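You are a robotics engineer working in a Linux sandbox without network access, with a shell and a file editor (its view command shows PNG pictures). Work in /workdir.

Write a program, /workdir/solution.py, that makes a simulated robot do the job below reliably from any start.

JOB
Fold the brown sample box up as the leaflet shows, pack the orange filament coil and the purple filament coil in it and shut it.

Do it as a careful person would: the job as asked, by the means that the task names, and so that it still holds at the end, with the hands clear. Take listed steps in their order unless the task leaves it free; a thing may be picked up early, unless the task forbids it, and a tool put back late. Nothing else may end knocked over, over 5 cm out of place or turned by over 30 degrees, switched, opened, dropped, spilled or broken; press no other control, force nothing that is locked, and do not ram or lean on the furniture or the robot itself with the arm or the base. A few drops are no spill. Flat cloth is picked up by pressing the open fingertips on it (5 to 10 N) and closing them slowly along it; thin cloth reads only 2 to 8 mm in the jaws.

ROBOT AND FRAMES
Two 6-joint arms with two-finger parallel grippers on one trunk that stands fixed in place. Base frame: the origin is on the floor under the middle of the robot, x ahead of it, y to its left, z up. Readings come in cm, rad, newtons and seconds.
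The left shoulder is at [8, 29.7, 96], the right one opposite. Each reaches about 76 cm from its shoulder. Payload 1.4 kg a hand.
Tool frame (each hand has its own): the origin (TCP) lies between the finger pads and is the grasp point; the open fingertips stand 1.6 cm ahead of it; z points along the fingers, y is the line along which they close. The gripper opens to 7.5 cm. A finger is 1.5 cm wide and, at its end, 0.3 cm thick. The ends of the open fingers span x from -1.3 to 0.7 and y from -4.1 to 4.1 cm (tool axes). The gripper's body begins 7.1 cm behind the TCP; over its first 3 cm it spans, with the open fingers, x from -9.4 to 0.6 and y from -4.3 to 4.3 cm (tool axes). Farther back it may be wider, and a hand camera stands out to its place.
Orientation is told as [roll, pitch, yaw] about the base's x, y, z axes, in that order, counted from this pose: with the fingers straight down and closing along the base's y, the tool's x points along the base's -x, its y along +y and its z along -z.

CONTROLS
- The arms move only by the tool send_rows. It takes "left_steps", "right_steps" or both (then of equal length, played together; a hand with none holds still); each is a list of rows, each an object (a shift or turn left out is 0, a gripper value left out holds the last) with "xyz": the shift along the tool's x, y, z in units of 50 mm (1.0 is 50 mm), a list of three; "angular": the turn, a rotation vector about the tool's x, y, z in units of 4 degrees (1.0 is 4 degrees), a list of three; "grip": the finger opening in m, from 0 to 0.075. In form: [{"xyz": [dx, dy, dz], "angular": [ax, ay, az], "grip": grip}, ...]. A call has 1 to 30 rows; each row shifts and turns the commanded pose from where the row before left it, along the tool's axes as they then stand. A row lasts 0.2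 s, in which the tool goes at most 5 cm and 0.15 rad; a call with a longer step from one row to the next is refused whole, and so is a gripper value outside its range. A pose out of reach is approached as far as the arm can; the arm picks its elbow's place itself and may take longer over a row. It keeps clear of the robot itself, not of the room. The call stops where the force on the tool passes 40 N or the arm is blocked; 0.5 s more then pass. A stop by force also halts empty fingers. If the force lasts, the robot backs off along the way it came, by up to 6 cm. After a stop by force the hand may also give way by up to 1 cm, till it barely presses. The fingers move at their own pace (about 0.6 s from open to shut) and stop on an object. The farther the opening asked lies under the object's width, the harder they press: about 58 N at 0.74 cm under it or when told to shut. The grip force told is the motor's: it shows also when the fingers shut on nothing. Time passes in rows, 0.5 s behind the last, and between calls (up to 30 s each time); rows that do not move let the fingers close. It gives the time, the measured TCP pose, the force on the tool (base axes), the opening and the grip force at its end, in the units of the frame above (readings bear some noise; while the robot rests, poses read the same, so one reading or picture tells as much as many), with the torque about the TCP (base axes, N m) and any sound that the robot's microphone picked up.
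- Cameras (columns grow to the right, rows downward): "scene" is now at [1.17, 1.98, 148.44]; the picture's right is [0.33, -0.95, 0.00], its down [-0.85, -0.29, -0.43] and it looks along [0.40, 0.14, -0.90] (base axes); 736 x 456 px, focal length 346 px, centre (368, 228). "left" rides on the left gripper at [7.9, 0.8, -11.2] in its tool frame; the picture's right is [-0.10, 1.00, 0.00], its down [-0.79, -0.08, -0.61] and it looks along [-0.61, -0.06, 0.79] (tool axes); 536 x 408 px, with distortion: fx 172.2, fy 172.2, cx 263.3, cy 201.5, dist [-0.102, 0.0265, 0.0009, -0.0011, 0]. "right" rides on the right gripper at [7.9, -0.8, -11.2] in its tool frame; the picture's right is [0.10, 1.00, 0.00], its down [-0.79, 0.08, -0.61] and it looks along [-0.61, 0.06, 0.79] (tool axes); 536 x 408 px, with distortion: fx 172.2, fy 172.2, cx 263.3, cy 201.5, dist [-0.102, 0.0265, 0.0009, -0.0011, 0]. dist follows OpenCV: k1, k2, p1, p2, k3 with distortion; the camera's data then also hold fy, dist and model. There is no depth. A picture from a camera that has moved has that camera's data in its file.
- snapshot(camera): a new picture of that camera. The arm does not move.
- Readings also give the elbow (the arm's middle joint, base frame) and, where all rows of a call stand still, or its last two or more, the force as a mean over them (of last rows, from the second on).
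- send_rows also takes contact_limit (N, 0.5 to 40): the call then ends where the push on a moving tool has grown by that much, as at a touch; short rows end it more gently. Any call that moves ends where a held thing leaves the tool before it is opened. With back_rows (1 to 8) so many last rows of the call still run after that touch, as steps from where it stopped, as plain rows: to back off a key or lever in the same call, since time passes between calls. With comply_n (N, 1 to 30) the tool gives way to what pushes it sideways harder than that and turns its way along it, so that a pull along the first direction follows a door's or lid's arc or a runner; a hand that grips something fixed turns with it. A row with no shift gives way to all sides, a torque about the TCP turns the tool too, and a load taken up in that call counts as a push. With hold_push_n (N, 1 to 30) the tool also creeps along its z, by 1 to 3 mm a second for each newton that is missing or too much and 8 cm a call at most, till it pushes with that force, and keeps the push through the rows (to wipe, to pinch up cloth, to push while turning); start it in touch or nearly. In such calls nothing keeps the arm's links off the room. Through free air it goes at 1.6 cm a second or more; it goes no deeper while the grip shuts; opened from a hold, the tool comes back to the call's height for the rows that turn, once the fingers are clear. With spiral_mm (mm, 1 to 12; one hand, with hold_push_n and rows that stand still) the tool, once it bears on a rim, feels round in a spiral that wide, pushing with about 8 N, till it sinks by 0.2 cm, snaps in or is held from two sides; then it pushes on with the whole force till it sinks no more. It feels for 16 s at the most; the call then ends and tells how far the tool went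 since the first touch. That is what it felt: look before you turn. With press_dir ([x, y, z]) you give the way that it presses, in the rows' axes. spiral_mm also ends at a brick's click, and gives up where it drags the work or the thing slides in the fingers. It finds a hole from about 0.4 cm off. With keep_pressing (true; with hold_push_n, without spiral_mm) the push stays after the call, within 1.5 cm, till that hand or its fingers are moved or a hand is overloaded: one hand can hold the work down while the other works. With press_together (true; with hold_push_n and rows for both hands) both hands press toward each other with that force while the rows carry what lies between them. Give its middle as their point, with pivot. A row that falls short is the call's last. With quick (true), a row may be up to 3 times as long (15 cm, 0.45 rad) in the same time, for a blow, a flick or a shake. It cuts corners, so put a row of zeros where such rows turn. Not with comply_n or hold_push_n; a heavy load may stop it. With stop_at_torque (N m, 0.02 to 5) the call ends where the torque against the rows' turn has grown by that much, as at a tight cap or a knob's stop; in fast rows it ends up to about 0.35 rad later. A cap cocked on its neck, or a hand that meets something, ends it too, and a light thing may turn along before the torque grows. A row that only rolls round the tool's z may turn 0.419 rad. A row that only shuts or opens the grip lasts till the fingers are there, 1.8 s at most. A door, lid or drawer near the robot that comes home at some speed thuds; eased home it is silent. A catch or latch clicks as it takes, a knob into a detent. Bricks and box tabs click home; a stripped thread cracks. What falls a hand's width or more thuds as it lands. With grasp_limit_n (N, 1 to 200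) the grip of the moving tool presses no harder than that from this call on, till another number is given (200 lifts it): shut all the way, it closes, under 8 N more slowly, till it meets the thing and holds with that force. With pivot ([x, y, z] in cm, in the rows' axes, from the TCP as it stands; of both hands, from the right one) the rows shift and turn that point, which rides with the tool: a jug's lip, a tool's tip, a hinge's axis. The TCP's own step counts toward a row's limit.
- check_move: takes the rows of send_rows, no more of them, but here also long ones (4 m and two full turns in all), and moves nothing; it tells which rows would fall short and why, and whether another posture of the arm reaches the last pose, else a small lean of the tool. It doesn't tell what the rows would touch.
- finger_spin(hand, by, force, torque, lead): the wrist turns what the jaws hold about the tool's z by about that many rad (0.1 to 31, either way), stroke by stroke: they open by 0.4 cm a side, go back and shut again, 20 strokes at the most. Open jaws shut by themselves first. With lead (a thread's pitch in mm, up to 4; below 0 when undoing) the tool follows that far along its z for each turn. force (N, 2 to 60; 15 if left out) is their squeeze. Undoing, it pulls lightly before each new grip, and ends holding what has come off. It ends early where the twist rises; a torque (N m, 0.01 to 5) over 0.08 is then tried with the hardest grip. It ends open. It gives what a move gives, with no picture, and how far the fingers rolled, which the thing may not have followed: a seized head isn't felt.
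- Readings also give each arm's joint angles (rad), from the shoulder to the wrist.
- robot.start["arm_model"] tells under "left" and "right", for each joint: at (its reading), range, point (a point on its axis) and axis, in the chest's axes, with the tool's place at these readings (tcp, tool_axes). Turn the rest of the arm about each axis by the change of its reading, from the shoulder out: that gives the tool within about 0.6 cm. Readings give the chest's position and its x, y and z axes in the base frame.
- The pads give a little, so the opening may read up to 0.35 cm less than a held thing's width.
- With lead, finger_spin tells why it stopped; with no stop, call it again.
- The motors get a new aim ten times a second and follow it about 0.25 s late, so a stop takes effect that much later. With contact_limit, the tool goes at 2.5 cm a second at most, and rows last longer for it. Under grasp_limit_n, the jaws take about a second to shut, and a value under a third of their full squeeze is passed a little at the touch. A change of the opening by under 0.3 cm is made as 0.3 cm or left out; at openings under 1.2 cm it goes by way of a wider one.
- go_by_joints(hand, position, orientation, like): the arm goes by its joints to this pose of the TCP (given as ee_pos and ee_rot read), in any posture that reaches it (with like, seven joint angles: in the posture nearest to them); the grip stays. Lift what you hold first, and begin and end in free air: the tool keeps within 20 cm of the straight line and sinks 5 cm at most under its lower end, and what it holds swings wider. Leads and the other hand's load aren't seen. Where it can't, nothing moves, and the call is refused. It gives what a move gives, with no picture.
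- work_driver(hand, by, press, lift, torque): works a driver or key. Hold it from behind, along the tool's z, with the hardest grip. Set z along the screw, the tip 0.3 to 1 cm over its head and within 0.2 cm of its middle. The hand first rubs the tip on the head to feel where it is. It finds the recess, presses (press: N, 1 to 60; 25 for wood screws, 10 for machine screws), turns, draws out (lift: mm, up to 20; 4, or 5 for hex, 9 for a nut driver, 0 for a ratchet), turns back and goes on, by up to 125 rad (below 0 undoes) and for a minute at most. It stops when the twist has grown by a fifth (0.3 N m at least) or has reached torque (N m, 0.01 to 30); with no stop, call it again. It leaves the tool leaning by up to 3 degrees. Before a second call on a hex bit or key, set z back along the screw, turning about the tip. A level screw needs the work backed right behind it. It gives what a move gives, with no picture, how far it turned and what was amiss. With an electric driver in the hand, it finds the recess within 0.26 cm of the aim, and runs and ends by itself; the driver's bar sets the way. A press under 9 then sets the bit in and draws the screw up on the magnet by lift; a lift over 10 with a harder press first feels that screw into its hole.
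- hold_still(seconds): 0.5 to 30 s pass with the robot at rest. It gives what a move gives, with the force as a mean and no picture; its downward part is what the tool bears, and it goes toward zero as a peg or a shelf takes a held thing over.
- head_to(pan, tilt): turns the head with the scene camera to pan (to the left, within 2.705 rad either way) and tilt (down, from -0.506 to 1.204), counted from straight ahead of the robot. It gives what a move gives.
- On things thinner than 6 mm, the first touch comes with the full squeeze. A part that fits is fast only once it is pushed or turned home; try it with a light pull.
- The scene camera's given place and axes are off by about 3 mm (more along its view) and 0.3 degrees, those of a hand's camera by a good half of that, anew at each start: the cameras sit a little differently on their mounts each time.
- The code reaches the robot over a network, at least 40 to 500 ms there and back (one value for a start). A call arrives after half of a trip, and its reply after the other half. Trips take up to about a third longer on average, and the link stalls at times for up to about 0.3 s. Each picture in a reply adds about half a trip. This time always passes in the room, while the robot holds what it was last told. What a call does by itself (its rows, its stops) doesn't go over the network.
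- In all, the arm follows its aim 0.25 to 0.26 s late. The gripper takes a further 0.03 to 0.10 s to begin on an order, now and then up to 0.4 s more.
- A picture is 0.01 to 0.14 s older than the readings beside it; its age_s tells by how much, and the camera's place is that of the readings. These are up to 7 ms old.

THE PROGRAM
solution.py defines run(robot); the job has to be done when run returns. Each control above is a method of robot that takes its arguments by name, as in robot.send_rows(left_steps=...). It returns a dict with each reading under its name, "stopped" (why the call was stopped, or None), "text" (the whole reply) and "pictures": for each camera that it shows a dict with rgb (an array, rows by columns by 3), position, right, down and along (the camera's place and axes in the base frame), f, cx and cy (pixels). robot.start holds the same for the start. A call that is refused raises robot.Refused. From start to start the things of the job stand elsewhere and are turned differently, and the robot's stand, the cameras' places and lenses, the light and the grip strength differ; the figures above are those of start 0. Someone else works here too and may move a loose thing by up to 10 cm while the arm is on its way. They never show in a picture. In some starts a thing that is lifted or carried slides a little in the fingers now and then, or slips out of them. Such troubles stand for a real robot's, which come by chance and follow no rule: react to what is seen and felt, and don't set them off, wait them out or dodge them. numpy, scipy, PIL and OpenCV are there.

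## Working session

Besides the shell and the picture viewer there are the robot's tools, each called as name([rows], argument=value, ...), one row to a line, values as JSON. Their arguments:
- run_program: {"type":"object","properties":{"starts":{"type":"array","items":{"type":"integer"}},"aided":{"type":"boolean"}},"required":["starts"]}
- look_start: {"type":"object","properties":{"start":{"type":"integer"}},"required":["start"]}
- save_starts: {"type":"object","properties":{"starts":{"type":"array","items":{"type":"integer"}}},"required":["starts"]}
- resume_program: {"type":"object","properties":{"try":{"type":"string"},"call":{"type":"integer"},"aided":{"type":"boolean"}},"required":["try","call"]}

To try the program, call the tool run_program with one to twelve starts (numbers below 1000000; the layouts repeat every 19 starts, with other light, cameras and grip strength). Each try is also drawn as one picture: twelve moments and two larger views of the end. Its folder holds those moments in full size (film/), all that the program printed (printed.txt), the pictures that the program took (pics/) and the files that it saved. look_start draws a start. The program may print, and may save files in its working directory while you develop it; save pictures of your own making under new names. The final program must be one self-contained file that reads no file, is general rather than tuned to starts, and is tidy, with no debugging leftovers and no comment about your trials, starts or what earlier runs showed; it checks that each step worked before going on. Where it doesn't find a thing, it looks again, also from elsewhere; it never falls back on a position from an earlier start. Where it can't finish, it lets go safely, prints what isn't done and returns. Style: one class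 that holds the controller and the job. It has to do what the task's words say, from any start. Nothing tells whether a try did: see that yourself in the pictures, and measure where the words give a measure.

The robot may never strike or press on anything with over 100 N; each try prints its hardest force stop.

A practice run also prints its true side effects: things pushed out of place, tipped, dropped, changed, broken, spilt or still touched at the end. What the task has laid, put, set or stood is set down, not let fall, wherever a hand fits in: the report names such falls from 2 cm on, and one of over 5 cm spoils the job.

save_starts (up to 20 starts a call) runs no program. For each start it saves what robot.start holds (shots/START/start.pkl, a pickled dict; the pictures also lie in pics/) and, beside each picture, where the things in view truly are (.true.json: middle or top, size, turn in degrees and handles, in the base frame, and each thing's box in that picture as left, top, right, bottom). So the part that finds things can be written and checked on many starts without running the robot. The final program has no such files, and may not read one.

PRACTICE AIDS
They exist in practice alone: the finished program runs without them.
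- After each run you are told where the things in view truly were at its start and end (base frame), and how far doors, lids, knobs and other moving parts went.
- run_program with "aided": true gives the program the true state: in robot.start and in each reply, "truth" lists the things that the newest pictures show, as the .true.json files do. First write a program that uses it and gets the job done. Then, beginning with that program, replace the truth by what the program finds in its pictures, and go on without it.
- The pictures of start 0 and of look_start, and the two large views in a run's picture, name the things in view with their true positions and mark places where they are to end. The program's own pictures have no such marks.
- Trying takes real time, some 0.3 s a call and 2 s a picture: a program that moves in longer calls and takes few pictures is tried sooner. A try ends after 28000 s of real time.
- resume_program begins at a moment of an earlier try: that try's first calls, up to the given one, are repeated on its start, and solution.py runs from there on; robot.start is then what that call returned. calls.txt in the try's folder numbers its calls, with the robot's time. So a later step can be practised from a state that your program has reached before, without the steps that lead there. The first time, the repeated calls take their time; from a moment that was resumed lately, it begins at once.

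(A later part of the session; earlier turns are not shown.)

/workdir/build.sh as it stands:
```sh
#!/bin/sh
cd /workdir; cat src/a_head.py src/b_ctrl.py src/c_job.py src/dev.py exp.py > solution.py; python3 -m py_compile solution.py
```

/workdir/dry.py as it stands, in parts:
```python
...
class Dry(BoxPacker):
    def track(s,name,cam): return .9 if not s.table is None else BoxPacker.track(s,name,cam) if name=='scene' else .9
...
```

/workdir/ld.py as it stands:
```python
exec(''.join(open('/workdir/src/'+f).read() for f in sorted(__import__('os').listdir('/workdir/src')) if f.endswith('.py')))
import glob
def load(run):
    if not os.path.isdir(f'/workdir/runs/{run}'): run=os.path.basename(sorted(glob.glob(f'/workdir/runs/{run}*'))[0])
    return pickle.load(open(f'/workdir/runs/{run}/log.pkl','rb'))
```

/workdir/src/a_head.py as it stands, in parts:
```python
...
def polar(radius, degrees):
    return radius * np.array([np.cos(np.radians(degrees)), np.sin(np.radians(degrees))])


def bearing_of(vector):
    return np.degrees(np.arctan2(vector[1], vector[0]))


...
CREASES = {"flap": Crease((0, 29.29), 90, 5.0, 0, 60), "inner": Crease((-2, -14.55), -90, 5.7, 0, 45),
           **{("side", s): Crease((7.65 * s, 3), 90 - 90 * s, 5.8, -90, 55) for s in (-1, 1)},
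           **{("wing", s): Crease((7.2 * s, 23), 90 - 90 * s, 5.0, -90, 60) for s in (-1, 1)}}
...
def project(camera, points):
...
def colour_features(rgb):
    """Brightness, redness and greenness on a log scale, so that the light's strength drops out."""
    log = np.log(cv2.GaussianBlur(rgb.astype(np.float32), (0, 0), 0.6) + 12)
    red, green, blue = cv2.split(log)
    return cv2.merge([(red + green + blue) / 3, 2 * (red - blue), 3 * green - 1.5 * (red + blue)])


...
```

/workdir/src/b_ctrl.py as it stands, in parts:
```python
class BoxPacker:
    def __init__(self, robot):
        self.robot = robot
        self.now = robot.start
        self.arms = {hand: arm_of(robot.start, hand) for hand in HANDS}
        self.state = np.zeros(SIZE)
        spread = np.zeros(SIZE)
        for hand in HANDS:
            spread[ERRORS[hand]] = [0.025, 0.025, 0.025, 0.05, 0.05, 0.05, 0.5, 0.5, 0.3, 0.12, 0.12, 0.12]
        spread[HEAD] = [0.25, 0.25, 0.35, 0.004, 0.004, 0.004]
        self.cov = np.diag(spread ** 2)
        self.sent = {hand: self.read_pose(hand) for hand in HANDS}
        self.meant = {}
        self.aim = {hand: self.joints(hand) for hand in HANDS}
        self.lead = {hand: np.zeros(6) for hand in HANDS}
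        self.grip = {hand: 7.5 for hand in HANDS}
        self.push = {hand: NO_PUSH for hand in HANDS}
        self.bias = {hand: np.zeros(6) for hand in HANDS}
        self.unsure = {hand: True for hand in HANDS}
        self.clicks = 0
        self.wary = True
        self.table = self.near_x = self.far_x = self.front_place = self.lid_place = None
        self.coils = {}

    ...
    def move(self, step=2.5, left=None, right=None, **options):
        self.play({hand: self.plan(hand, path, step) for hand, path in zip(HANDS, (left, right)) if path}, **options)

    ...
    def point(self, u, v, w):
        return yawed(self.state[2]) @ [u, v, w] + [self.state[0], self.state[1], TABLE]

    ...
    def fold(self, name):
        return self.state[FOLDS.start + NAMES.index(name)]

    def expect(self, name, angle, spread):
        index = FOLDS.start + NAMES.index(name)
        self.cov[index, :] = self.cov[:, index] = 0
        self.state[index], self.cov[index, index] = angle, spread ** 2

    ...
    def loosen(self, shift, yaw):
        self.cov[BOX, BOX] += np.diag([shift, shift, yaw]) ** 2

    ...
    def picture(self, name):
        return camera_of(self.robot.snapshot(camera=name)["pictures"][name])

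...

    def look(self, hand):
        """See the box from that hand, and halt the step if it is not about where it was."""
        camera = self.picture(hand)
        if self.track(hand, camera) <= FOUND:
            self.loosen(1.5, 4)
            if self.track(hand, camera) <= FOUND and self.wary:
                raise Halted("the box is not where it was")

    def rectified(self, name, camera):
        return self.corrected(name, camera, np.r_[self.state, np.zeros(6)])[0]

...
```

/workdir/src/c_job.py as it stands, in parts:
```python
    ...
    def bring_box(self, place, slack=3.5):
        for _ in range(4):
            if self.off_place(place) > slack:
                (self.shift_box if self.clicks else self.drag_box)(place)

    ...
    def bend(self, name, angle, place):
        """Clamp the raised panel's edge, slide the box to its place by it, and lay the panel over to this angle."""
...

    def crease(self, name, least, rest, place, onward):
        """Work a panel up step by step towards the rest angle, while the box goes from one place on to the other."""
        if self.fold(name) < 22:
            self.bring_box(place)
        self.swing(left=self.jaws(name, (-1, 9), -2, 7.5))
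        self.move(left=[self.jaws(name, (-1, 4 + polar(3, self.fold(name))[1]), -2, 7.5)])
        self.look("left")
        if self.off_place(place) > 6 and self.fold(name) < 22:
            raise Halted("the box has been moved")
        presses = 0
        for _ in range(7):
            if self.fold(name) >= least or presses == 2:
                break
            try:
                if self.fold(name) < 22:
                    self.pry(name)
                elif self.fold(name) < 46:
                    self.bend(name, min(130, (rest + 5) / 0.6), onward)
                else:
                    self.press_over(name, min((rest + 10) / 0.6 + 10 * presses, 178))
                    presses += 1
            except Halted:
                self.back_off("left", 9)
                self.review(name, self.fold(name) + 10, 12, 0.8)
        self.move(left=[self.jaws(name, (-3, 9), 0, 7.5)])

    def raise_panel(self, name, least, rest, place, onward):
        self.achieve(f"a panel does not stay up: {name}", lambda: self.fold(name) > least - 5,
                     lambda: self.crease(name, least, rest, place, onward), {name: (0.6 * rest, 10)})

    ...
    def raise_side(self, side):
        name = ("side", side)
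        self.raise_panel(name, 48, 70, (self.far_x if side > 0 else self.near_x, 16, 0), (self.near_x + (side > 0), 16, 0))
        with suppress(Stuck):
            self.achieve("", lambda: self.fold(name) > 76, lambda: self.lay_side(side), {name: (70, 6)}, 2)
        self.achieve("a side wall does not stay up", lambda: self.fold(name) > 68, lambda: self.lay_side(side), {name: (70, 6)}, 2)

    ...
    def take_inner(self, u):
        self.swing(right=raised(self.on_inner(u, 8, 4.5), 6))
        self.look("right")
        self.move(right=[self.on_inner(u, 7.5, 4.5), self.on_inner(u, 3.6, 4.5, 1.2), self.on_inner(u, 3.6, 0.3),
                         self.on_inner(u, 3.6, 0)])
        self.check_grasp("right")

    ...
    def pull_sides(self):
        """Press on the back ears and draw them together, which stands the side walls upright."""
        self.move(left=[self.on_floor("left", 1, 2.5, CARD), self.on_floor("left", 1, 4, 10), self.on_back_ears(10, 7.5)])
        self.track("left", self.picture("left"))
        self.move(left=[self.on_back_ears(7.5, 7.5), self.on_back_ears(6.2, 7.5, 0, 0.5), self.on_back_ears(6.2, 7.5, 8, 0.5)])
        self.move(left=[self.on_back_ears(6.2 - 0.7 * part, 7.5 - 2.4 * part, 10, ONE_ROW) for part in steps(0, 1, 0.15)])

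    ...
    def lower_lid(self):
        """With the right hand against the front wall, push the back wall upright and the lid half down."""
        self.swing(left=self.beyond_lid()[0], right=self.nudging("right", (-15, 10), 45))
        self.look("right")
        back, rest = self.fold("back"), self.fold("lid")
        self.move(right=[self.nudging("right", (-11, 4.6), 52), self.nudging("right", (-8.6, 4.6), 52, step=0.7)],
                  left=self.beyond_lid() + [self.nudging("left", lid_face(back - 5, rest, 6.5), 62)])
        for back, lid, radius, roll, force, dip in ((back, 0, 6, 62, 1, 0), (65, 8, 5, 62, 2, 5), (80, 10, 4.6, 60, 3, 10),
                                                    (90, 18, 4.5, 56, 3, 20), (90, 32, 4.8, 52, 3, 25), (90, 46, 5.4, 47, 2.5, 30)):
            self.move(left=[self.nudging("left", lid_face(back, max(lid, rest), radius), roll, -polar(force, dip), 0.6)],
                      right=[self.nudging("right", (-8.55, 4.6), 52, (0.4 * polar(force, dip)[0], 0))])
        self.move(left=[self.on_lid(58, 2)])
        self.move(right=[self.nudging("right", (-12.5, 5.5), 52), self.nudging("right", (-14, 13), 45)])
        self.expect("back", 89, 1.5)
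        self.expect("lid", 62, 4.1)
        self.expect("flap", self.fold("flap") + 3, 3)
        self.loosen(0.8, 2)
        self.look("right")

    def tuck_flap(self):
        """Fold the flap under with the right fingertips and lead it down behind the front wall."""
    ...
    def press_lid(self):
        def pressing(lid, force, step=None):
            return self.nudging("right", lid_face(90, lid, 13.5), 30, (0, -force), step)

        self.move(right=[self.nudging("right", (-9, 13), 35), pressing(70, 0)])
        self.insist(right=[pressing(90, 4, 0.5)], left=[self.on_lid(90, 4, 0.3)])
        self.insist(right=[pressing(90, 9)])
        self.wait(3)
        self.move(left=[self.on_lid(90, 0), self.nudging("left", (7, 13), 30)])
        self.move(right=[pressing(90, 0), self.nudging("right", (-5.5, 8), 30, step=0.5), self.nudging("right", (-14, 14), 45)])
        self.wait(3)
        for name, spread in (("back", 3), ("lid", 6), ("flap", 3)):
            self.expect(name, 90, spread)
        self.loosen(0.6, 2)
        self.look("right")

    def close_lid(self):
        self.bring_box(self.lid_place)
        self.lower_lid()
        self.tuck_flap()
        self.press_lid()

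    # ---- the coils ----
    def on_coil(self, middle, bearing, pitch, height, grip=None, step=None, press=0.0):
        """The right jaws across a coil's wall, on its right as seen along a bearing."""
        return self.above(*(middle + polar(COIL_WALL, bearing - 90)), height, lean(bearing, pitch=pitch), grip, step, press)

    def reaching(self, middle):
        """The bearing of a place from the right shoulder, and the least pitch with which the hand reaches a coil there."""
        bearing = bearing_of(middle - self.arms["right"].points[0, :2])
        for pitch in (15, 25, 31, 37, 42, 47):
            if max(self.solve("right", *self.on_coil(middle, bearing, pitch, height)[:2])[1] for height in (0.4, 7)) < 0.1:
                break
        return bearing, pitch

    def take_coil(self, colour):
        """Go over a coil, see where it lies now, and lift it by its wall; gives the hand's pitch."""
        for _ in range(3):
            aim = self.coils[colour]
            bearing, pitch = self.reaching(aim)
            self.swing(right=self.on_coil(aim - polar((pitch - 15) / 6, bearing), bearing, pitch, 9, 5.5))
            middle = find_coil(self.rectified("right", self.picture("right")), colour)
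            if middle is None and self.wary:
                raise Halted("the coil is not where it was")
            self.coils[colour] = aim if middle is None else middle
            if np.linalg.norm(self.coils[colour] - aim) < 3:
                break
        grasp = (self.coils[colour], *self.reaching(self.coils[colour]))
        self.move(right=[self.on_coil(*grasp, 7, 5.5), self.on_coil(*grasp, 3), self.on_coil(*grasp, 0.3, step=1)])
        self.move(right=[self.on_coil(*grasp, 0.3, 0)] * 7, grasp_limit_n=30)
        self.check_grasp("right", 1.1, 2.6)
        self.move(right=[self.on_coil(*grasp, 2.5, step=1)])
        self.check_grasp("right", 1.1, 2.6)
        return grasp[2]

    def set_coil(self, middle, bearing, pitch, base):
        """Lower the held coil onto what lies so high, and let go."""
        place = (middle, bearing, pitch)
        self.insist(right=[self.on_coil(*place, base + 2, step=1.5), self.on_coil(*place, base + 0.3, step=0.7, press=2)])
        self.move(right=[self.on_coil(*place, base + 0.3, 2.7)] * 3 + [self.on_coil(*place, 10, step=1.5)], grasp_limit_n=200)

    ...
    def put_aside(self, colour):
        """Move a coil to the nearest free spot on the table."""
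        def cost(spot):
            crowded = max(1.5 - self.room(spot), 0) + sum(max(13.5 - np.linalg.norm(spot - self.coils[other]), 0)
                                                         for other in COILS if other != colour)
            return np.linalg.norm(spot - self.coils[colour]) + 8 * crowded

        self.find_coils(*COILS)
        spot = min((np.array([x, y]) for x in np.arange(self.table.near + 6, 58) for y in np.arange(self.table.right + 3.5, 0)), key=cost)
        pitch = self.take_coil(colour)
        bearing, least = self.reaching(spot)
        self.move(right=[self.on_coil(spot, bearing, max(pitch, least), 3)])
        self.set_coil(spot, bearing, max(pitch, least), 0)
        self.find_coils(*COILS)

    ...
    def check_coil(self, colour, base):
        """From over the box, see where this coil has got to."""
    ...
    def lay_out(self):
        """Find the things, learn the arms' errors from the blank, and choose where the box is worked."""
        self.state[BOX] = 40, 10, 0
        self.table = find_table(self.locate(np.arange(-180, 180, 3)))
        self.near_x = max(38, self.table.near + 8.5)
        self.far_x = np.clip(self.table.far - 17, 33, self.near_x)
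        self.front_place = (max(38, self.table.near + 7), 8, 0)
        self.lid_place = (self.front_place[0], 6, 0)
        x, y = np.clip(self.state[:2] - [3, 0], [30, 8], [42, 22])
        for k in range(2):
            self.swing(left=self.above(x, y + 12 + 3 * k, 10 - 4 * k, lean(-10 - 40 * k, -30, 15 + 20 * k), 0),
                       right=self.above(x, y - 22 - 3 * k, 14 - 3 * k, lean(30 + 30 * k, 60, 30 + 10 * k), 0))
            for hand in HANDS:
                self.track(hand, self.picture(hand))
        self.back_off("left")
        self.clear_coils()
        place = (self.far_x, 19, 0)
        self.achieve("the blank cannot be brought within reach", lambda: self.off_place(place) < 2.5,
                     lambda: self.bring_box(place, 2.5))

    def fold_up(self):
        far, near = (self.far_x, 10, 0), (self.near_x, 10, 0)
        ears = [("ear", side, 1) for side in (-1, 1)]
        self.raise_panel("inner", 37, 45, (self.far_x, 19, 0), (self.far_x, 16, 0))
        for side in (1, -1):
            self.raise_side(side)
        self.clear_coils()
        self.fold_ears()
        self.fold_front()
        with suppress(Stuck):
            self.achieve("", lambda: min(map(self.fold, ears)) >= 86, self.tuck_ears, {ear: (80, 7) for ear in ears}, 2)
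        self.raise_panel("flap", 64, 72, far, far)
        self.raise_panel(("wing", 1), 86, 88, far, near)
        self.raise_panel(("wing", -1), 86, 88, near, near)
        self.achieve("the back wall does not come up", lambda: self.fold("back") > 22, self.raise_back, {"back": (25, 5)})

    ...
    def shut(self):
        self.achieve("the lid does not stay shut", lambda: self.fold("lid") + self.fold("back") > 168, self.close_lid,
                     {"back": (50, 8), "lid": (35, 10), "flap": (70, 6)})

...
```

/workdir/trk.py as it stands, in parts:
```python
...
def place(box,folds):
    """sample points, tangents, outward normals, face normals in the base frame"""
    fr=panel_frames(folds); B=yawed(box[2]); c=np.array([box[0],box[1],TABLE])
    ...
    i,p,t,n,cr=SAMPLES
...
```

```bash
cd /workdir && cat t4.py && cat dry.py && cat src/dev.py && cat exp.py && cat st.sh
```

```text
from ld import *
def score(b,cam):
    grid=np.array([[b.point(u,v,5.85) for u in np.arange(-4,4,.2)] for v in np.arange(-6.5,6,.2)])
    view=cv2.remap(colour_features(cam.rgb),project(cam,grid).astype(np.float32),None,cv2.INTER_LINEAR)
    green=(view[...,2]-view[...,1]/2)
    lit=view[...,0]>np.median(view[...,0])-.5
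    green=np.maximum(green-np.percentile(green[lit],25),0)*lit
    rows=green.mean(1)
    return rows
out=[]
for run in sorted(glob.glob('/workdir/runs/06[67]*')):
    log=pickle.load(open(run+'/log.pkl','rb')); b=BoxPacker.__new__(BoxPacker); b.arms=log[0]['arms']; k=0
    for i,e in enumerate(log):
        if 'clock' in e['reply']: b.now=e['reply']
        tr={t['name']:t for t in e['reply'].get('truth',[])}
        lid=tr.get('brown sample box lid')
        if e['call']=='snapshot' and e['kw']['camera']=='right' and lid and lid['now']>30 and k<3:
            k+=1; b.state=e['state']; cam=b.rectified('right',camera_of(e['reply']['pictures']['right']))
            r=score(b,cam); out.append((round(lid['now']),' '.join(f'{x*100:2.0f}' for x in r[::2])))
for o in sorted(out): print(*o,sep=' | ')
from ld import *
import collections
class Fake:
    class Refused(Exception): pass
    def __init__(s,n): s.start=pickle.load(open(f'/workdir/shots/{n}/start.pkl','rb')); s.now=dict(s.start); s.t=0; s.n=0
    def reply(s):
        b=s.b; r=dict(s.now,stopped=None,text='',clock=s.t); s.n+=1
        for h in HANDS:
            j=np.zeros(7); j[JOINTS]=b.aim[h]; r[h+'_joint angles']=j; r[h+'_finger_gap']=b.grip[h]
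            p,R=forward(b.arms[h],b.aim[h])[:2]; r[h+'_ee_pos']=p; r[h+'_ee_rot']=Rotation.from_matrix(R@DOWN).as_euler('xyz')
        s.now=r; return r
    def send_rows(s,**k): s.t+=.8+.2*len(k.get('left_steps') or k['right_steps']); return s.reply()
    def go_by_joints(s,**k): s.t+=1; return s.reply()
    def hold_still(s,seconds): s.t+=seconds; return s.reply()
    def head_to(s,pan,tilt): s.now['head pan, tilt']=[pan,tilt]; return s.reply()
    def snapshot(s,camera): s.n+=1; return s.start
class Dry(BoxPacker):
    def track(s,name,cam): return .9 if not s.table is None else BoxPacker.track(s,name,cam) if name=='scene' else .9
    def locate(s,t):
        if s.table is None: return BoxPacker.locate(s,t)
        print('   LOCATE',traceback.format_exc()[-300:]); raise Stuck('x')
    def check_grasp(s,*a): pass
    def find_coils(s,*c):
        if not s.coils: BoxPacker.find_coils(s,*c)
        s.park('right')
    def lock_inner(s): s.clicks=2; BoxPacker.lock_inner(s)
    def take_coil(s,c):
        s.wary=False; s.cur=c; keep=globals()['find_coil']; globals()['find_coil']=lambda *a:None
        try: return BoxPacker.take_coil(s,c)
        finally: globals()['find_coil']=keep
    def set_coil(s,m,b,p,base):
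        if base==0: print('   put',s.cur,vec(s.coils[s.cur]),'->',vec(m),p)
        s.coils[s.cur]=np.array(m); BoxPacker.set_coil(s,m,b,p,base)
    def check_coil(s,*a): pass
    def review(s,name,angle,*a): BoxPacker.review(s,name,angle+(5 if angle<22 else 0),*a)
    def play(s,plans,**k):
        for h,rows in plans.items():
            m=max(r.miss for r in rows)
            if m>.5:
                f=[f.name for f in traceback.extract_stack() if f.name not in('move','insist','play','<lambda>','swing','through')][-1]; s.miss[f+h[0]]=max(s.miss[f+h[0]],round(m,1))
        f=[f.name for f in traceback.extract_stack() if f.name not in('move','insist','play','<lambda>','swing','through')][-1]
        for i in range(max(map(len,plans.values()))):
            P=[]
            for h in HANDS:
                j=plans[h][min(i,len(plans[h])-1)].joints if h in plans else s.aim[h]
                p,R,pts,_=forward(s.arms[h],j); q=np.vstack([pts[2:],p-9*R[:,2]])
                P.append(np.vstack([np.linspace(a,b,6) for a,b in zip(q,q[1:])]))
            d=np.linalg.norm(P[0][:,None]-P[1],axis=2).min()
            if d<13.5: s.near[f]=min(s.near.get(f,99),round(float(d),1))
        BoxPacker.play(s,plans,**k)
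for n in (map(int,sys.argv[1:]) if len(sys.argv)>1 else range(19)):
    f=Fake(n); b=Dry(f); f.b=b; b.miss=collections.defaultdict(float); b.near={}; b.work()
    print(n,f'far {b.far_x:.0f} near {b.near_x:.0f} front {b.front_place[0]:.0f} t={f.t:.0f} n={f.n}',{k:float(v) for k,v in b.miss.items()},b.near)


# ================= development harness =================
import pickle, time, sys, os, traceback
np.set_printoptions(precision=2, suppress=True, linewidth=220)
TN={'front wall':'front','wall top':'top','inner wall':'inner','back wall':'back','lid':'lid','lid flap':'flap','left side':('side',-1),'right side':('side',1),'left lid wing':('wing',-1),'right lid wing':('wing',1),'left back ear':('ear',-1,1),'right back ear':('ear',1,1),'left front ear':('ear',-1,-1),'right front ear':('ear',1,-1)}
def short(n):
    if isinstance(n,str): return n
    return {'side':'S','wing':'W','ear':'E'}[n[0]]+'nf'[n[1]>0]+('FB'[n[2]>0] if len(n)>2 else '')
def vec(v,n=1): return '('+','.join('0' if abs(x)<.5*10.**-n else f'{x:.{n}f}' for x in v)+')'
def true_box(truth):
    now={t['name']:t for t in truth}
    if 'brown sample box' not in now: return None
    b=now['brown sample box']; c=np.array(b['centre']); num=0
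    for nm,p in(('lid',None),('front wall',(0,-8.15)),('back wall',(0,8.15)),('left side',(-7.65,0)),('right side',(7.65,0))):
        t=now.get('brown sample box '+nm)
        if t and p: d=np.array(t['pivot'])-c; num+=complex(d[0],d[1])*complex(p[0],-p[1])
    yaw=np.degrees(np.angle(num)) if abs(num)>100 else b['yaw']
    return np.array([c[0],c[1],yaw]),b['tilt'],c[2]
RESUME=None
START=int((re.findall(r'start(\d+)',os.getcwd()) or [0])[-1])
class Spy:
    def __init__(s,robot,dev): s._r=robot; s._d=dev; s.start=robot.start; s.Refused=robot.Refused
    def __getattr__(s,name):
        def call(**kw):
            d=s._d
            if name=='snapshot': d.mark()
            r=getattr(s._r,name)(**kw); d.got(name,kw,r); return r
        return call
class Dev(BoxPacker):
    verbose=True; use_truth=False; KEEP=('clicks','wary','table','near_x','far_x','front_place','lid_place','coils','meant')
    def __init__(s,robot):
        s.log=[]; s.T={}; s.tb=None; s.n=0; s.out=open('trace.txt','w',buffering=1); s.fits=[]; s.seen_now=set()
        spy=Spy(robot,s)
        if RESUME:
            log=pickle.load(open(f'/workdir/runs/{RESUME[0]}/log.pkl','rb')); spy.start={**log[0]['reply'],**robot.start}; spy.start['chest position']=log[0]['reply']['chest position']
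        BoxPacker.__init__(s,spy); s.got('start',{},spy.start); s.n=0
        if RESUME: s.restore(log,RESUME[1]); s.p('RESUMED',RESUME,'ee diff',[vec(np.subtract(robot.start[h+'_ee_pos'],s.now[h+'_ee_pos']),2) for h in HANDS if h+'_ee_pos' in robot.start]); s.got('start',{},robot.start)
    def mark(s): pass
    def got(s,name,kw,r):
        if name not in('snapshot','check_move','start'): s.n+=1
        elif name=='snapshot': s.n+=1
        s.log.append(dict(call=name,n=s.n,kw=kw,reply=r,state=s.state.copy(),cov=s.cov.copy(),aim=dict(s.aim),sent=dict(s.sent),lead=dict(s.lead),grip=dict(s.grip),push=dict(s.push),bias=dict(s.bias),extra={k:pickle.loads(pickle.dumps(getattr(s,k))) for k in getattr(s,'KEEP',()) if hasattr(s,k)}))
        if 'truth' in r:
            s.seen_now=set()
            for t in r['truth']:
                k=TN.get(t['name'][17:],t['name']); s.T[k]=t; s.seen_now.add(k)
            s.tb=true_box(r['truth']) or s.tb
        for l in r.get('text','').split('\n'):
            if l and not l.startswith(('left_','right_','left joints','right joints','clock','chest','head','taken','stops so far')): s.p('   TEXT',l.replace('out of reach, approached as far as the arm can','OOR').replace('the commanded pose is now the measured one','CMD=MEAS')[:260])
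    def p(s,*a): print(*a,file=s.out)
    def truth_text(s):
        if s.tb is None: return ''
        return ' '.join(f"{short(k)}={s.T[k]['now']:.0f}{'' if k in s.seen_now else '?'}" for k in NAMES if k in s.T and abs(s.T[k]['now'])>2.5)+f" | box{vec(s.tb[0])}"+(f" tilt{s.tb[1]}" if s.tb[1] else '')
    def play(s,plans,**kw):
        miss=max(r.miss for rows in plans.values() for r in rows)
        try: BoxPacker.play(s,plans,**kw); ok=None
        except Halted as e: ok=e
        t=f"#{s.n} t={s.now['clock']:.0f} "
        for h in plans:
            p,R=s.aimed(h); F=np.array(s.now[h+'_contact_force'])@yawed(s.state[2]); a=plans[h][-1].contact[1]; q=s.local(p+R@[0,a,TIP])
            t+=f"{h[0].upper()}{vec(q)} d{vec(s.tip(h,a)-q)} F{vec(F,0)} g{s.now[h+'_finger_gap']:.1f} "
        s.p(t+(f'MISS {miss:.1f} ' if miss>.3 else '')+s.truth_text())
        if ok: raise ok
    def track(s,name,cam,*a,**k):
        t0=time.process_time(); before=s.state.copy(); s.fit=None; sh=BoxPacker.track(s,name,cam,*a,**k)
        s.p(f"#{s.n} see {name} share {sh:.2f} ({time.process_time()-t0:.1f}s) est",' '.join(f"{short(k)}={a:.0f}" for k,a in zip(NAMES,s.state[FOLDS]) if abs(a)>1.5),vec(s.state[:3]),'TRUE',s.truth_text())
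        if s.fit is not None: cv2.imwrite(f'fit_{s.n:03d}_{name}.jpg',draw_fit(s.fit),[1,92])
        return sh
    def take_truth(s,folds=True):
        s.state[BOX]=s.tb[0]; s.cov[BOX,:]=0; s.cov[:,BOX]=0; s.cov[BOX,BOX]=np.diag([.05,.05,.3])**2
        for k in NAMES:
            if folds and k in s.seen_now: s.expect(k,s.T[k]['now'],.5)
    def achieve(s,aim,done,step,*a,**k):
        def traced():
            try: step()
            except Halted as e:
                fr=[f.name for f in traceback.extract_tb(e.__traceback__) if f.name not in('traced','<lambda>','play','move')]
                s.p(f'HALT {s.n}',' '.join(fr),':',str(e)[:70]); raise
        try: BoxPacker.achieve(s,aim,done,traced,*a,**k)
        except Stuck as e: s.p(f'STUCK {s.n} {e}'); raise
        s.p(f"DONE {s.n} t={s.now['clock']:.0f}",aim[:32],'|',s.truth_text())
    def check_coil(s,c,base):
        BoxPacker.check_coil(s,c,base); s.coil_text(c)
    def take_coil(s,c):
        try: return BoxPacker.take_coil(s,c)
        finally: s.coil_text(c)
    def find_coils(s,*cs):
        BoxPacker.find_coils(s,*cs)
        for c in cs: s.coil_text(c)
    def coil_text(s,c):
        t=s.T.get(c+' filament coil'); s.p(f'#{s.n} coil',c,vec(s.coils[c]),'true',t and (t['centre'],t['tilt']))
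    def tips(s,tag,hand='left'):
        g=s.now[hand+'_finger_gap']; sh=0; s.p('     ',tag,vec(s.tip(hand,-g/2)-sh),vec(s.tip(hand,g/2)-sh),'grip',s.now[hand+'_grip_force'],'T',vec(np.array(s.now[hand+'_wrist_torque'])@yawed(s.state[2]),2))
    def restore(s,log,n):
        i=max(i for i,e in enumerate(log) if e['n']==n); e=log[min(i+1,len(log)-1)]
        s.arms=log[0]['arms']; s.state,s.cov=e['state'],e['cov']; e=log[i]; s.aim,s.sent,s.lead,s.grip,s.push,s.bias=e['aim'],e['sent'],e['lead'],e['grip'],e['push'],e['bias']
        for k,v in e['extra'].items(): setattr(s,k,v)
        for e in log[:i+1]:
            if 'clock' in e['reply']: s.now=e['reply']
            for t in e['reply'].get('truth',[]): s.T[TN.get(t['name'][17:],t['name'])]=t
        s.unsure={h:False for h in HANDS}; s.n=n; s.log=[dict(e,reply={**e['reply'],'pictures':{}}) for e in log[:i+1]]; s.tb=true_box(list(s.T.values()))
    def save(s):
        s.log[0]['arms']=s.arms; pickle.dump(s.log,open('log.pkl','wb'))
def draw_fit(fit,sc=1.5):
    cam,state,e,off,w=fit
    im=cv2.resize(cam.rgb[...,::-1],None,fx=sc,fy=sc,interpolation=cv2.INTER_CUBIC)
    for p,n,o,k in zip(e.pixel,e.normal,off,w):
        cv2.circle(im,tuple(((p+.5)*sc).astype(int).tolist()),1,(0,255,0) if k>.4 else (0,0,255),-1)
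    return im
def run(robot):
    d=Dev(robot)
    try: experiment(d); d.p('END',d.n,d.now['clock'])
    except Exception: d.p(traceback.format_exc()); print('EXCEPTION')
    finally: d.save()
def experiment(d):
    d.work()
for r in runs/$1*; do echo == $r; grep -E "^(HALT|STUCK|END)|click" $r/trace.txt | cut -c1-170; grep -E "^DONE" $r/trace.txt | tail -n 1 | cut -c1-210; grep -A60 Traceback $r/trace.txt | tail -n 6 | cut -c1-200; done
```

```bash
cd /workdir && python3 - <<'EOF'
import re
p='src/c_job.py'; s=open(p).read()
def rep(a,b,n=1):
    global s
    assert s.count(a)==n,(a,s.count(a)); s=s.replace(a,b)
rep('''    def crease(self, name, least, rest, place, onward):
        """Work a panel up step by step towards the rest angle, while the box goes from one place on to the other."""
        if self.fold(name) < 22:
            self.bring_box(place)
''','''    def crease(self, name, least, rest, place):
        """With the box at this place, work a panel up step by step towards the rest angle."""
        if self.fold(name) < 22:
            cramped = (self.state[0] - place[0]) * polar(1, CREASES[name].bearing)[0] > 1.5  # the hand leans out over the panel
            self.bring_box(place, 1.5 if cramped else 3.5)
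''')
rep("self.bend(name, min(130, (rest + 5) / 0.6), onward)","self.bend(name, min(130, (rest + 5) / 0.6), place)")
rep("def raise_panel(self, name, least, rest, place, onward):","def raise_panel(self, name, least, rest, place):")
rep("self.crease(name, least, rest, place, onward)","self.crease(name, least, rest, place)")
rep("(self.far_x if side > 0 else self.near_x, 16, 0), (self.near_x + (side > 0), 16, 0))","(self.far_x if side > 0 else self.near_x, 17, 0))")
rep('self.raise_panel("inner", 37, 45, (self.far_x, 19, 0), (self.far_x, 16, 0))','self.raise_panel("inner", 37, 45, (self.far_x, 19, 0))')
rep('self.raise_panel("flap", 64, 72, far, far)','self.raise_panel("flap", 64, 72, far)')
rep('self.raise_panel(("wing", 1), 86, 88, far, near)','self.raise_panel(("wing", 1), 86, 88, far)')
rep('self.raise_panel(("wing", -1), 86, 88, near, near)','self.raise_panel(("wing", -1), 86, 88, near)')
rep('''    def reaching(self, middle):
        """The bearing of a place from the right shoulder, and the least pitch with which the hand reaches a coil there."""
        bearing = bearing_of(middle - self.arms["right"].points[0, :2])
        for pitch in (15, 25, 31, 37, 42, 47):
''','''    def from_shoulder(self, place):
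        return place - self.arms["right"].points[0, :2]

    def reaching(self, middle, least=None):
        """The bearing of a place from the right shoulder, and the least pitch with which the hand reaches a coil there."""
        bearing = bearing_of(self.from_shoulder(middle))
        if least is None:  # near the trunk, the camera must stay clear of it
            least = np.interp(np.linalg.norm(self.from_shoulder(middle)), [20, 30], [-10, 15])
        for pitch in np.maximum(least, [least, 15, 25, 31, 37, 42, 47]):
''')
rep("aim - polar((pitch - 15) / 6, bearing)","aim - polar(max(pitch - 15, 0) / 6, bearing)")
rep('''            return np.linalg.norm(spot - self.coils[colour]) + 8 * crowded
''','''            return np.linalg.norm(spot - self.coils[colour]) + 8 * (crowded + max(27 - np.linalg.norm(self.from_shoulder(spot)), 0))
''')
rep('''        pitch = self.take_coil(colour)
        bearing, least = self.reaching(spot)
        self.move(right=[self.on_coil(spot, bearing, max(pitch, least), 3)])
        self.set_coil(spot, bearing, max(pitch, least), 0)
''','''        place = (spot, *self.reaching(spot, self.take_coil(colour)))
        self.move(right=[self.on_coil(*place, 3)])
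        self.set_coil(*place, 0)
''')
rep('''        self.loosen(0.8, 2)
        self.look("right")

    def tuck_flap''','''        self.loosen(0.8, 2)
        self.glance("right")

    def tuck_flap''')
rep('''        self.look("right")
        if self.fold("flap") < 80:''','''        self.glance("right")
        if self.fold("flap") < 80:''')
rep('''        for name, spread in (("back", 3), ("lid", 6), ("flap", 3)):
            self.expect(name, 90, spread)
        self.loosen(0.6, 2)
        self.look("right")

    def close_lid(self):
        self.bring_box(self.lid_place)
        self.lower_lid()
        self.tuck_flap()
        self.press_lid()
''','''
    def lid_lies_level(self):
        """Whether the green print on the lid shows as near to the front wall as it does on the shut box."""
        camera = self.rectified("right", self.picture("right"))
        along = np.arange(-6.5, 6, 0.2)
        grid = np.array([[self.point(u, v, 5.85) for u in np.arange(-4, 4, 0.2)] for v in along])
        view = cv2.remap(colour_features(camera.rgb), project(camera, grid).astype(np.float32), None, cv2.INTER_LINEAR)
        green, lit = view[..., 2] - view[..., 1] / 2, view[..., 0] > np.median(view[..., 0]) - 0.5
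        printed = (np.maximum(green - np.percentile(green[lit], 25), 0) * lit).mean(1)
        return printed[along < -3.6].max() > 0.12

    def close_lid(self):
        self.bring_box(self.lid_place)
        self.lower_lid()
        self.tuck_flap()
        self.press_lid()
        self.is_shut = self.lid_lies_level()
        if not self.is_shut:
            for name, angle, spread in (("back", 75, 5), ("lid", 60, 9), ("flap", 80, 5)):
                self.expect(name, angle, spread)
            self.loosen(0.6, 2)
            self.look("right")
''')
rep('''lambda: self.fold("lid") + self.fold("back") > 168, self.close_lid,
                     {"back": (50, 8), "lid": (35, 10), "flap": (70, 6)})''','''lambda: self.is_shut, self.close_lid,
                     {"back": (55, 9), "lid": (45, 12), "flap": (70, 6)})''')
rep('self.track("left", self.picture("left"))','self.glance("left")')
rep('self.track(hand, self.picture(hand))','self.glance(hand)')
open(p,'w').write(s)
p='src/b_ctrl.py'; s=open(p).read()
rep('''    def look(self, hand):
''','''    def glance(self, hand):
        self.track(hand, self.picture(hand))

    def look(self, hand):
''')
rep("        self.clicks = 0\n","        self.clicks = 0\n        self.is_shut = False\n")
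open(p,'w').write(s)
p='dry.py'; s=open(p).read()
rep("    def check_coil(s,*a): pass\n","    def check_coil(s,*a): pass\n    def lid_lies_level(s): return True\n")
open(p,'w').write(s)
EOF
sh build.sh; time python3 dry.py
```

```text
   put orange (30.9,-7.0) -> (29.4,-14.6) 15.0
0 far 38 near 38 front 38 t=738 n=341 {'twist_earr': 0.9} {'lift_front': 13.1, 'tuck_ear': 12.7}
1 far 38 near 38 front 38 t=711 n=324 {} {'lift_front': 13.1, 'tuck_ear': 12.7}
2 far 38 near 38 front 38 t=714 n=326 {'twist_earr': 0.9} {'lift_front': 13.1, 'tuck_ear': 12.7}
   put orange (29.7,-21.4) -> (33.3,-26.6) 3.038782705569263
3 far 34 near 38 front 38 t=758 n=352 {} {'lift_front': 13.1, 'tuck_ear': 12.7}
   put orange (33.0,2.0) -> (29.1,-14.6) 15.0
4 far 36 near 38 front 38 t=763 n=352 {} {'lift_front': 13.1, 'tuck_ear': 12.7}
5 far 38 near 38 front 38 t=709 n=324 {'twist_earr': 0.9} {'lift_front': 13.1, 'tuck_ear': 12.7}
   put purple (45.0,-15.1) -> (51.7,-15.5) 15.0
6 far 34 near 38 front 38 t=764 n=356 {'twist_earr': 0.9} {'lift_front': 13.1, 'tuck_ear': 12.7}
7 far 38 near 38 front 38 t=711 n=324 {'twist_earr': 0.9} {'lift_front': 13.1, 'tuck_ear': 12.7}
   put orange (42.3,-19.0) -> (40.7,-21.6) 15.0
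8 far 38 near 38 front 38 t=732 n=337 {} {'lift_front': 13.1, 'tuck_ear': 12.7}
   put orange (39.0,-9.7) -> (50.9,-14.3) 15.0
9 far 38 near 38 front 38 t=750 n=343 {} {'lift_front': 13.1, 'tuck_ear': 12.7}
   put orange (46.5,-18.4) -> (51.7,-15.5) 15.0
10 far 38 near 38 front 38 t=741 n=341 {} {'lift_front': 13.0, 'tuck_ear': 12.7}
11 far 38 near 38 front 38 t=710 n=324 {'twist_earr': 0.9} {'lift_front': 13.1, 'tuck_ear': 12.7}
12 far 38 near 38 front 38 t=709 n=324 {} {'lift_front': 13.1, 'tuck_ear': 12.7}
   put orange (48.3,-18.7) -> (50.6,-20.2) 15.0
13 far 42 near 42 front 41 t=746 n=343 {'twist_earr': 1.5} {'lift_front': 13.2, 'tuck_ear': 12.8}
   put orange (44.1,-12.7) -> (50.7,-19.6) 15.0
14 far 41 near 41 front 40 t=735 n=339 {'twist_earr': 0.9} {'lift_front': 13.1, 'tuck_ear': 12.8}
   put orange (43.2,-16.0) -> (42.3,-21.2) 15.0
15 far 42 near 42 front 40 t=733 n=337 {'twist_earr': 1.3} {'lift_front': 13.2, 'tuck_ear': 12.8}
16 far 38 near 38 front 38 t=711 n=328 {'twist_earr': 0.9} {'lift_front': 13.1, 'tuck_ear': 12.7}
17 far 38 near 38 front 38 t=710 n=324 {'twist_earr': 0.9} {'lift_front': 13.1, 'tuck_ear': 12.7}
18 far 36 near 38 front 38 t=737 n=343 {} {'lift_front': 13.1, 'tuck_ear': 12.7}
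real	1m59.190s
user	2m12.433s
sys	0m1.031s
```

```bash
cd /workdir && python3 - <<'EOF'
p='src/c_job.py'; s=open(p).read()
def rep(a,b,n=1):
    global s
    assert s.count(a)==n,(a,s.count(a)); s=s.replace(a,b)
rep('''            return np.linalg.norm(spot - self.coils[colour]) + 8 * (crowded + max(27 - np.linalg.norm(self.from_shoulder(spot)), 0))
''','''            reach, present = (np.linalg.norm(self.from_shoulder(place)) for place in (spot, self.coils[colour]))
            return np.linalg.norm(spot - self.coils[colour]) + 8 * (crowded + max(min(present, 27) - reach, 0))
''')
open(p,'w').write(s)
EOF
sh build.sh; python3 dry.py 3 6
```

```text
   put orange (29.7,-21.4) -> (32.3,-26.6) 3.038782705569263
3 far 34 near 38 front 38 t=758 n=352 {} {'lift_front': 13.1, 'tuck_ear': 12.7}
   put purple (45.0,-15.1) -> (51.7,-15.5) 15.0
6 far 34 near 38 front 38 t=764 n=356 {'twist_earr': 0.9} {'lift_front': 13.1, 'tuck_ear': 12.7}
```

run_program(starts=[1,7,18,2,11,12,14,16,6,3], aided=true)

```text
start 1: the program ran to its end; ended at 800 s after 370 calls; force stops 0; side effects: none; picture: runs/068_start1/film.png
truly, at the start (base frame, cm): brown sample box middle [35.8, 12.9, 74.1], turned 29.0 degrees; orange filament coil middle [28.7, -25.7, 74.8], turned 85.0 degrees; brown sample box inside top [35.7, 13.0, 74.3], turned 29.0 degrees; purple filament coil middle [45.7, -22.1, 74.8], turned 159.0 degrees; brown sample box left side middle [26.6, 7.7, 74.1], turned to -0.0 degrees (shut 90.0, open 0.0); brown sample box left front ear middle [31.9, -1.7, 74.1], turned to -0.0 degrees (shut 90.0, open 0.0); brown sample box front wall middle [41.2, 3.2, 74.1], turned to -0.0 degrees (shut 90.0, open 0.0); brown sample box left back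 ear middle [21.3, 17.1, 74.1], turned to 0.0 degrees (shut 90.0, open 0.0); brown sample box back wall middle [30.4, 22.5, 74.1], turned to -0.0 degrees (shut 90.0, open 0.0); brown sample box wall top middle [42.8, 0.4, 74.1], turned to -0.0 degrees (shut 90.0, open 0.0); brown sample box right side middle [45.0, 18.0, 74.1], turned to -0.0 degrees (shut 90.0, open 0.0); brown sample box inner wall middle [44.4, -2.4, 74.1], turned to -0.0 degrees (shut 90.0, open 0.0); brown sample box right front ear middle [50.3, 8.6, 74.1], turned to -0.0 degrees (shut 90.0, open 0.0); brown sample box right back ear middle [39.7, 27.4, 74.1], turned to 0.0 degrees (shut 90.0, open 0.0); brown sample box lid middle [25.2, 31.7, 74.1], turned to -0.0 degrees (shut 90.0, open 0.0); brown sample box left lid wing middle [16.8, 27.4, 74.1], turned to 0.0 degrees (shut 90.0, open 0.0)
truly, at the end (base frame, cm): brown sample box middle [38.0, 5.7, 74.1], turned -1.0 degrees; orange filament coil middle [38.3, 5.7, 75.1], turned 68.0 degrees; brown sample box inside top [38.0, 5.9, 74.3], turned -1.0 degrees; purple filament coil middle [37.8, 5.9, 76.8], turned 144.0 degrees; brown sample box left back ear middle [33.4, 13.2, 77.1], turned to 97.7 degrees (shut 90.0, open 0.0); brown sample box back wall middle [38.1, 13.9, 77.1], turned to 88.9 degrees (shut 90.0, open 0.0); brown sample box right back ear middle [42.9, 13.0, 77.1], turned to 98.5 degrees (shut 90.0, open 0.0); brown sample box wall top middle [37.8, -2.2, 80.0], turned to 86.8 degrees (shut 90.0, open 0.0); brown sample box front wall middle [37.8, -2.5, 77.1], turned to 89.5 degrees (shut 90.0, open 0.0); brown sample box inner wall middle [37.8, -1.8, 77.1], turned to 92.5 degrees (shut 90.0, open 0.0); brown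 sample box left lid wing middle [30.8, 6.2, 77.4], turned to 90.0 degrees (shut 90.0, open 0.0); brown sample box lid flap middle [37.9, -1.4, 76.9], turned to 86.6 degrees (shut 90.0, open 0.0); brown sample box lid middle [38.0, 6.3, 79.6], turned to 93.4 degrees (shut 90.0, open 0.0); brown sample box left side middle [30.3, 5.8, 77.1], turned to 89.9 degrees (shut 90.0, open 0.0)
truly, parts that move: brown sample box left side turns from 90 (shut) to 0 (open) degrees: -0 at the start, -0 to 144.1 on the way, 89.9 at the end; brown sample box left front ear turns from 90 (shut) to 0 (open) degrees: -0 at the start, -20.8 to 150.1 on the way, 89.6 at the end; brown sample box front wall turns from 90 (shut) to 0 (open) degrees: -0 at the start, -1.9 to 90.5 on the way, 89.5 at the end; brown sample box left back ear turns from 90 (shut) to 0 (open) degrees: 0 at the start, -20.8 to 172 on the way, 97.7 at the end; brown sample box back wall turns from 90 (shut) to 0 (open) degrees: -0 at the start, -1.2 to 90.7 on the way, 88.9 at the end; brown sample box wall top turns from 90 (shut) to 0 (open) degrees: -0 at the start, -0.4 to 90.9 on the way, 86.8 at the end; brown sample box right side turns from 90 (shut) to 0 (open) degrees: -0 at the start, -0 to 142.1 on the way, 89.9 at the end; brown sample box inner wall turns from 90 (shut) to 0 (open) degrees: -0 at the start, -0 to 128.1 on the way, 92.5 at the end

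start 7: the program ran to its end; ended at 844 s after 370 calls; force stops 2, the hardest at 40 N; side effects: none; picture: runs/068_start7/film.png
truly, at the start (base frame, cm): brown sample box middle [38.2, 7.5, 74.1], turned 36.0 degrees; orange filament coil middle [26.4, -18.3, 74.8], turned 144.0 degrees; brown sample box inside top [38.1, 7.6, 74.3], turned 36.0 degrees; purple filament coil middle [54.0, -19.8, 74.8], turned 66.0 degrees; brown sample box left back ear middle [23.3, 10.0, 74.1], turned to 0.0 degrees (shut 90.0, open 0.0); brown sample box left side middle [29.6, 1.3, 74.1], turned to -0.0 degrees (shut 90.0, open 0.0); brown sample box back wall middle [31.7, 16.5, 74.1], turned to -0.0 degrees (shut 90.0, open 0.0); brown sample box left front ear middle [36.0, -7.4, 74.1], turned to -0.0 degrees (shut 90.0, open 0.0); brown sample box left lid wing middle [17.7, 19.7, 74.1], turned to 0.0 degrees (shut 90.0, open 0.0); brown sample box inner wall middle [48.5, -6.7, 74.1], turned to -0.0 degrees (shut 90.0, open 0.0); brown sample box lid middle [25.5, 25.0, 74.1], turned to -0.0 degrees (shut 90.0, open 0.0); brown sample box front wall middle [44.7, -1.5, 74.1], turned to -0.0 degrees (shut 90.0, open 0.0); brown sample box wall top middle [46.6, -4.1, 74.1], turned to -0.0 degrees (shut 90.0, open 0.0); brown sample box right back ear middle [40.4, 22.4, 74.1], turned to 0.0 degrees (shut 90.0, open 0.0); brown sample box right side middle [46.8, 13.7, 74.1], turned to -0.0 degrees (shut 90.0, open 0.0); brown sample box right lid wing middle [33.0, 30.8, 74.1], turned to 0.0 degrees (shut 90.0, open 0.0)
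truly, at the end (base frame, cm): brown sample box middle [38.0, 6.8, 74.1], turned -1.0 degrees; orange filament coil middle [38.5, 7.0, 75.1], turned 106.0 degrees; brown sample box inside top [38.0, 7.0, 74.3], turned -1.0 degrees; purple filament coil middle [37.9, 7.4, 76.8], turned 44.0 degrees; third computer middle [16.5, 76.0, 82.6], turned 150.0 degrees; brown sample box left back ear middle [33.5, 14.5, 77.0], turned to 94.0 degrees (shut 90.0, open 0.0); brown sample box back wall middle [38.2, 15.1, 77.1], turned to 88.3 degrees (shut 90.0, open 0.0); brown sample box right back ear middle [42.9, 14.4, 77.1], turned to 93.5 degrees (shut 90.0, open 0.0); brown sample box wall top middle [37.9, -1.0, 80.0], turned to 87.3 degrees (shut 90.0, open 0.0); brown sample box left lid wing middle [30.8, 7.3, 77.5], turned to 89.5 degrees (shut 90.0, open 0.0); brown sample box lid middle [38.1, 7.5, 79.7], turned to 93.5 degrees (shut 90.0, open 0.0); brown sample box left side middle [30.4, 7.0, 77.1], turned to 90.4 degrees (shut 90.0, open 0.0); leaflet middle [64.8, 28.8, 87.3], turned -88.0 degrees; brown sample box front wall middle [37.9, -1.4, 77.1], turned to 89.5 degrees (shut 90.0, open 0.0); brown sample box inner wall middle [37.9, -0.7, 77.1], turned to 92.0 degrees (shut 90.0, open 0.0); brown sample box lid flap middle [37.9, -0.2, 77.0], turned to 86.5 degrees (shut 90.0, open 0.0)
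truly, parts that move: brown sample box left back ear turns from 90 (shut) to 0 (open) degrees: 0 at the start, -20.2 to 172.1 on the way, 94 at the end; brown sample box left side turns from 90 (shut) to 0 (open) degrees: -0 at the start, -0 to 143.9 on the way, 90.4 at the end; brown sample box back wall turns from 90 (shut) to 0 (open) degrees: -0 at the start, -1.4 to 90.6 on the way, 88.3 at the end; brown sample box left front ear turns from 90 (shut) to 0 (open) degrees: -0 at the start, -20.3 to 150.6 on the way, 89.6 at the end; brown sample box left lid wing turns from 90 (shut) to 0 (open) degrees: 0 at the start, 0 to 158.5 on the way, 89.5 at the end; brown sample box inner wall turns from 90 (shut) to 0 (open) degrees: -0 at the start, -0 to 124.5 on the way, 92 at the end; brown sample box lid turns from 90 (shut) to 0 (open) degrees: -0 at the start, -1.1 to 93.5 on the way, 93.5 at the end; brown sample box front wall turns from 90 (shut) to 0 (open) degrees: -0 at the start, -1.3 to 90.5 on the way, 89.5 at the end

start 18: the program ran to its end; ended at 799 s after 368 calls; force stops 1, the hardest at 40 N; side effects: none; picture: runs/068_start18/film.png
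truly, at the start (base frame, cm): brown sample box middle [40.6, 9.7, 74.1], turned 4.0 degrees; orange filament coil middle [24.6, -18.2, 74.8], turned -127.0 degrees; brown sample box inside top [40.6, 9.9, 74.3], turned 4.0 degrees; purple filament coil middle [56.6, -15.0, 74.8], turned 155.0 degrees; brown sample box back wall middle [39.8, 20.8, 74.1], turned to -0.0 degrees (shut 90.0, open 0.0); brown sample box left back ear middle [29.3, 19.6, 74.1], turned to 0.0 degrees (shut 90.0, open 0.0); brown sample box left side middle [30.1, 8.9, 74.1], turned to -0.0 degrees (shut 90.0, open 0.0); brown sample box lid middle [38.9, 31.3, 74.1], turned to 0.0 degrees (shut 90.0, open 0.0); brown sample box left lid wing middle [29.5, 30.9, 74.1], turned to 0.0 degrees (shut 90.0, open 0.0); brown sample box right back ear middle [50.3, 21.3, 74.1], turned to 0.0 degrees (shut 90.0, open 0.0); brown sample box right side middle [51.2, 10.5, 74.1], turned to -0.0 degrees (shut 90.0, open 0.0); brown sample box front wall middle [41.5, -1.3, 74.1], turned to -0.0 degrees (shut 90.0, open 0.0); brown sample box left front ear middle [31.0, -1.8, 74.1], turned to -0.0 degrees (shut 90.0, open 0.0); brown sample box right lid wing middle [48.3, 32.4, 74.1], turned to 0.0 degrees (shut 90.0, open 0.0); brown sample box wall top middle [41.7, -4.5, 74.1], turned to -0.0 degrees (shut 90.0, open 0.0); brown sample box right front ear middle [52.0, -0.2, 74.1], turned to -0.0 degrees (shut 90.0, open 0.0)
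truly, at the end (base frame, cm): brown sample box middle [38.0, 6.2, 74.1], turned -2.0 degrees; orange filament coil middle [38.9, 6.1, 75.1], turned -168.0 degrees; brown sample box inside top [38.0, 6.3, 74.3], turned -2.0 degrees; purple filament coil middle [37.8, 6.7, 76.8], turned 135.0 degrees; brown sample box left back ear middle [33.5, 13.6, 77.0], turned to 100.4 degrees (shut 90.0, open 0.0); brown sample box back wall middle [38.3, 14.4, 77.1], turned to 89.1 degrees (shut 90.0, open 0.0); leaflet middle [61.8, 34.1, 87.3], turned -86.0 degrees; third computer middle [11.5, 81.0, 82.6], turned 150.0 degrees; brown sample box right back ear middle [43.0, 13.3, 77.0], turned to 101.0 degrees (shut 90.0, open 0.0); brown sample box wall top middle [37.8, -1.7, 80.0], turned to 87.1 degrees (shut 90.0, open 0.0); brown sample box front wall middle [37.8, -2.0, 77.1], turned to 89.5 degrees (shut 90.0, open 0.0); brown sample box left lid wing middle [30.8, 6.7, 77.4], turned to 88.3 degrees (shut 90.0, open 0.0); brown sample box left side middle [30.4, 6.4, 77.1], turned to 90.0 degrees (shut 90.0, open 0.0); brown sample box inner wall middle [37.8, -1.3, 77.1], turned to 92.2 degrees (shut 90.0, open 0.0); brown sample box lid middle [38.0, 6.8, 79.6], turned to 93.2 degrees (shut 90.0, open 0.0); brown sample box lid flap middle [37.8, -0.9, 76.9], turned to 86.8 degrees (shut 90.0, open 0.0)
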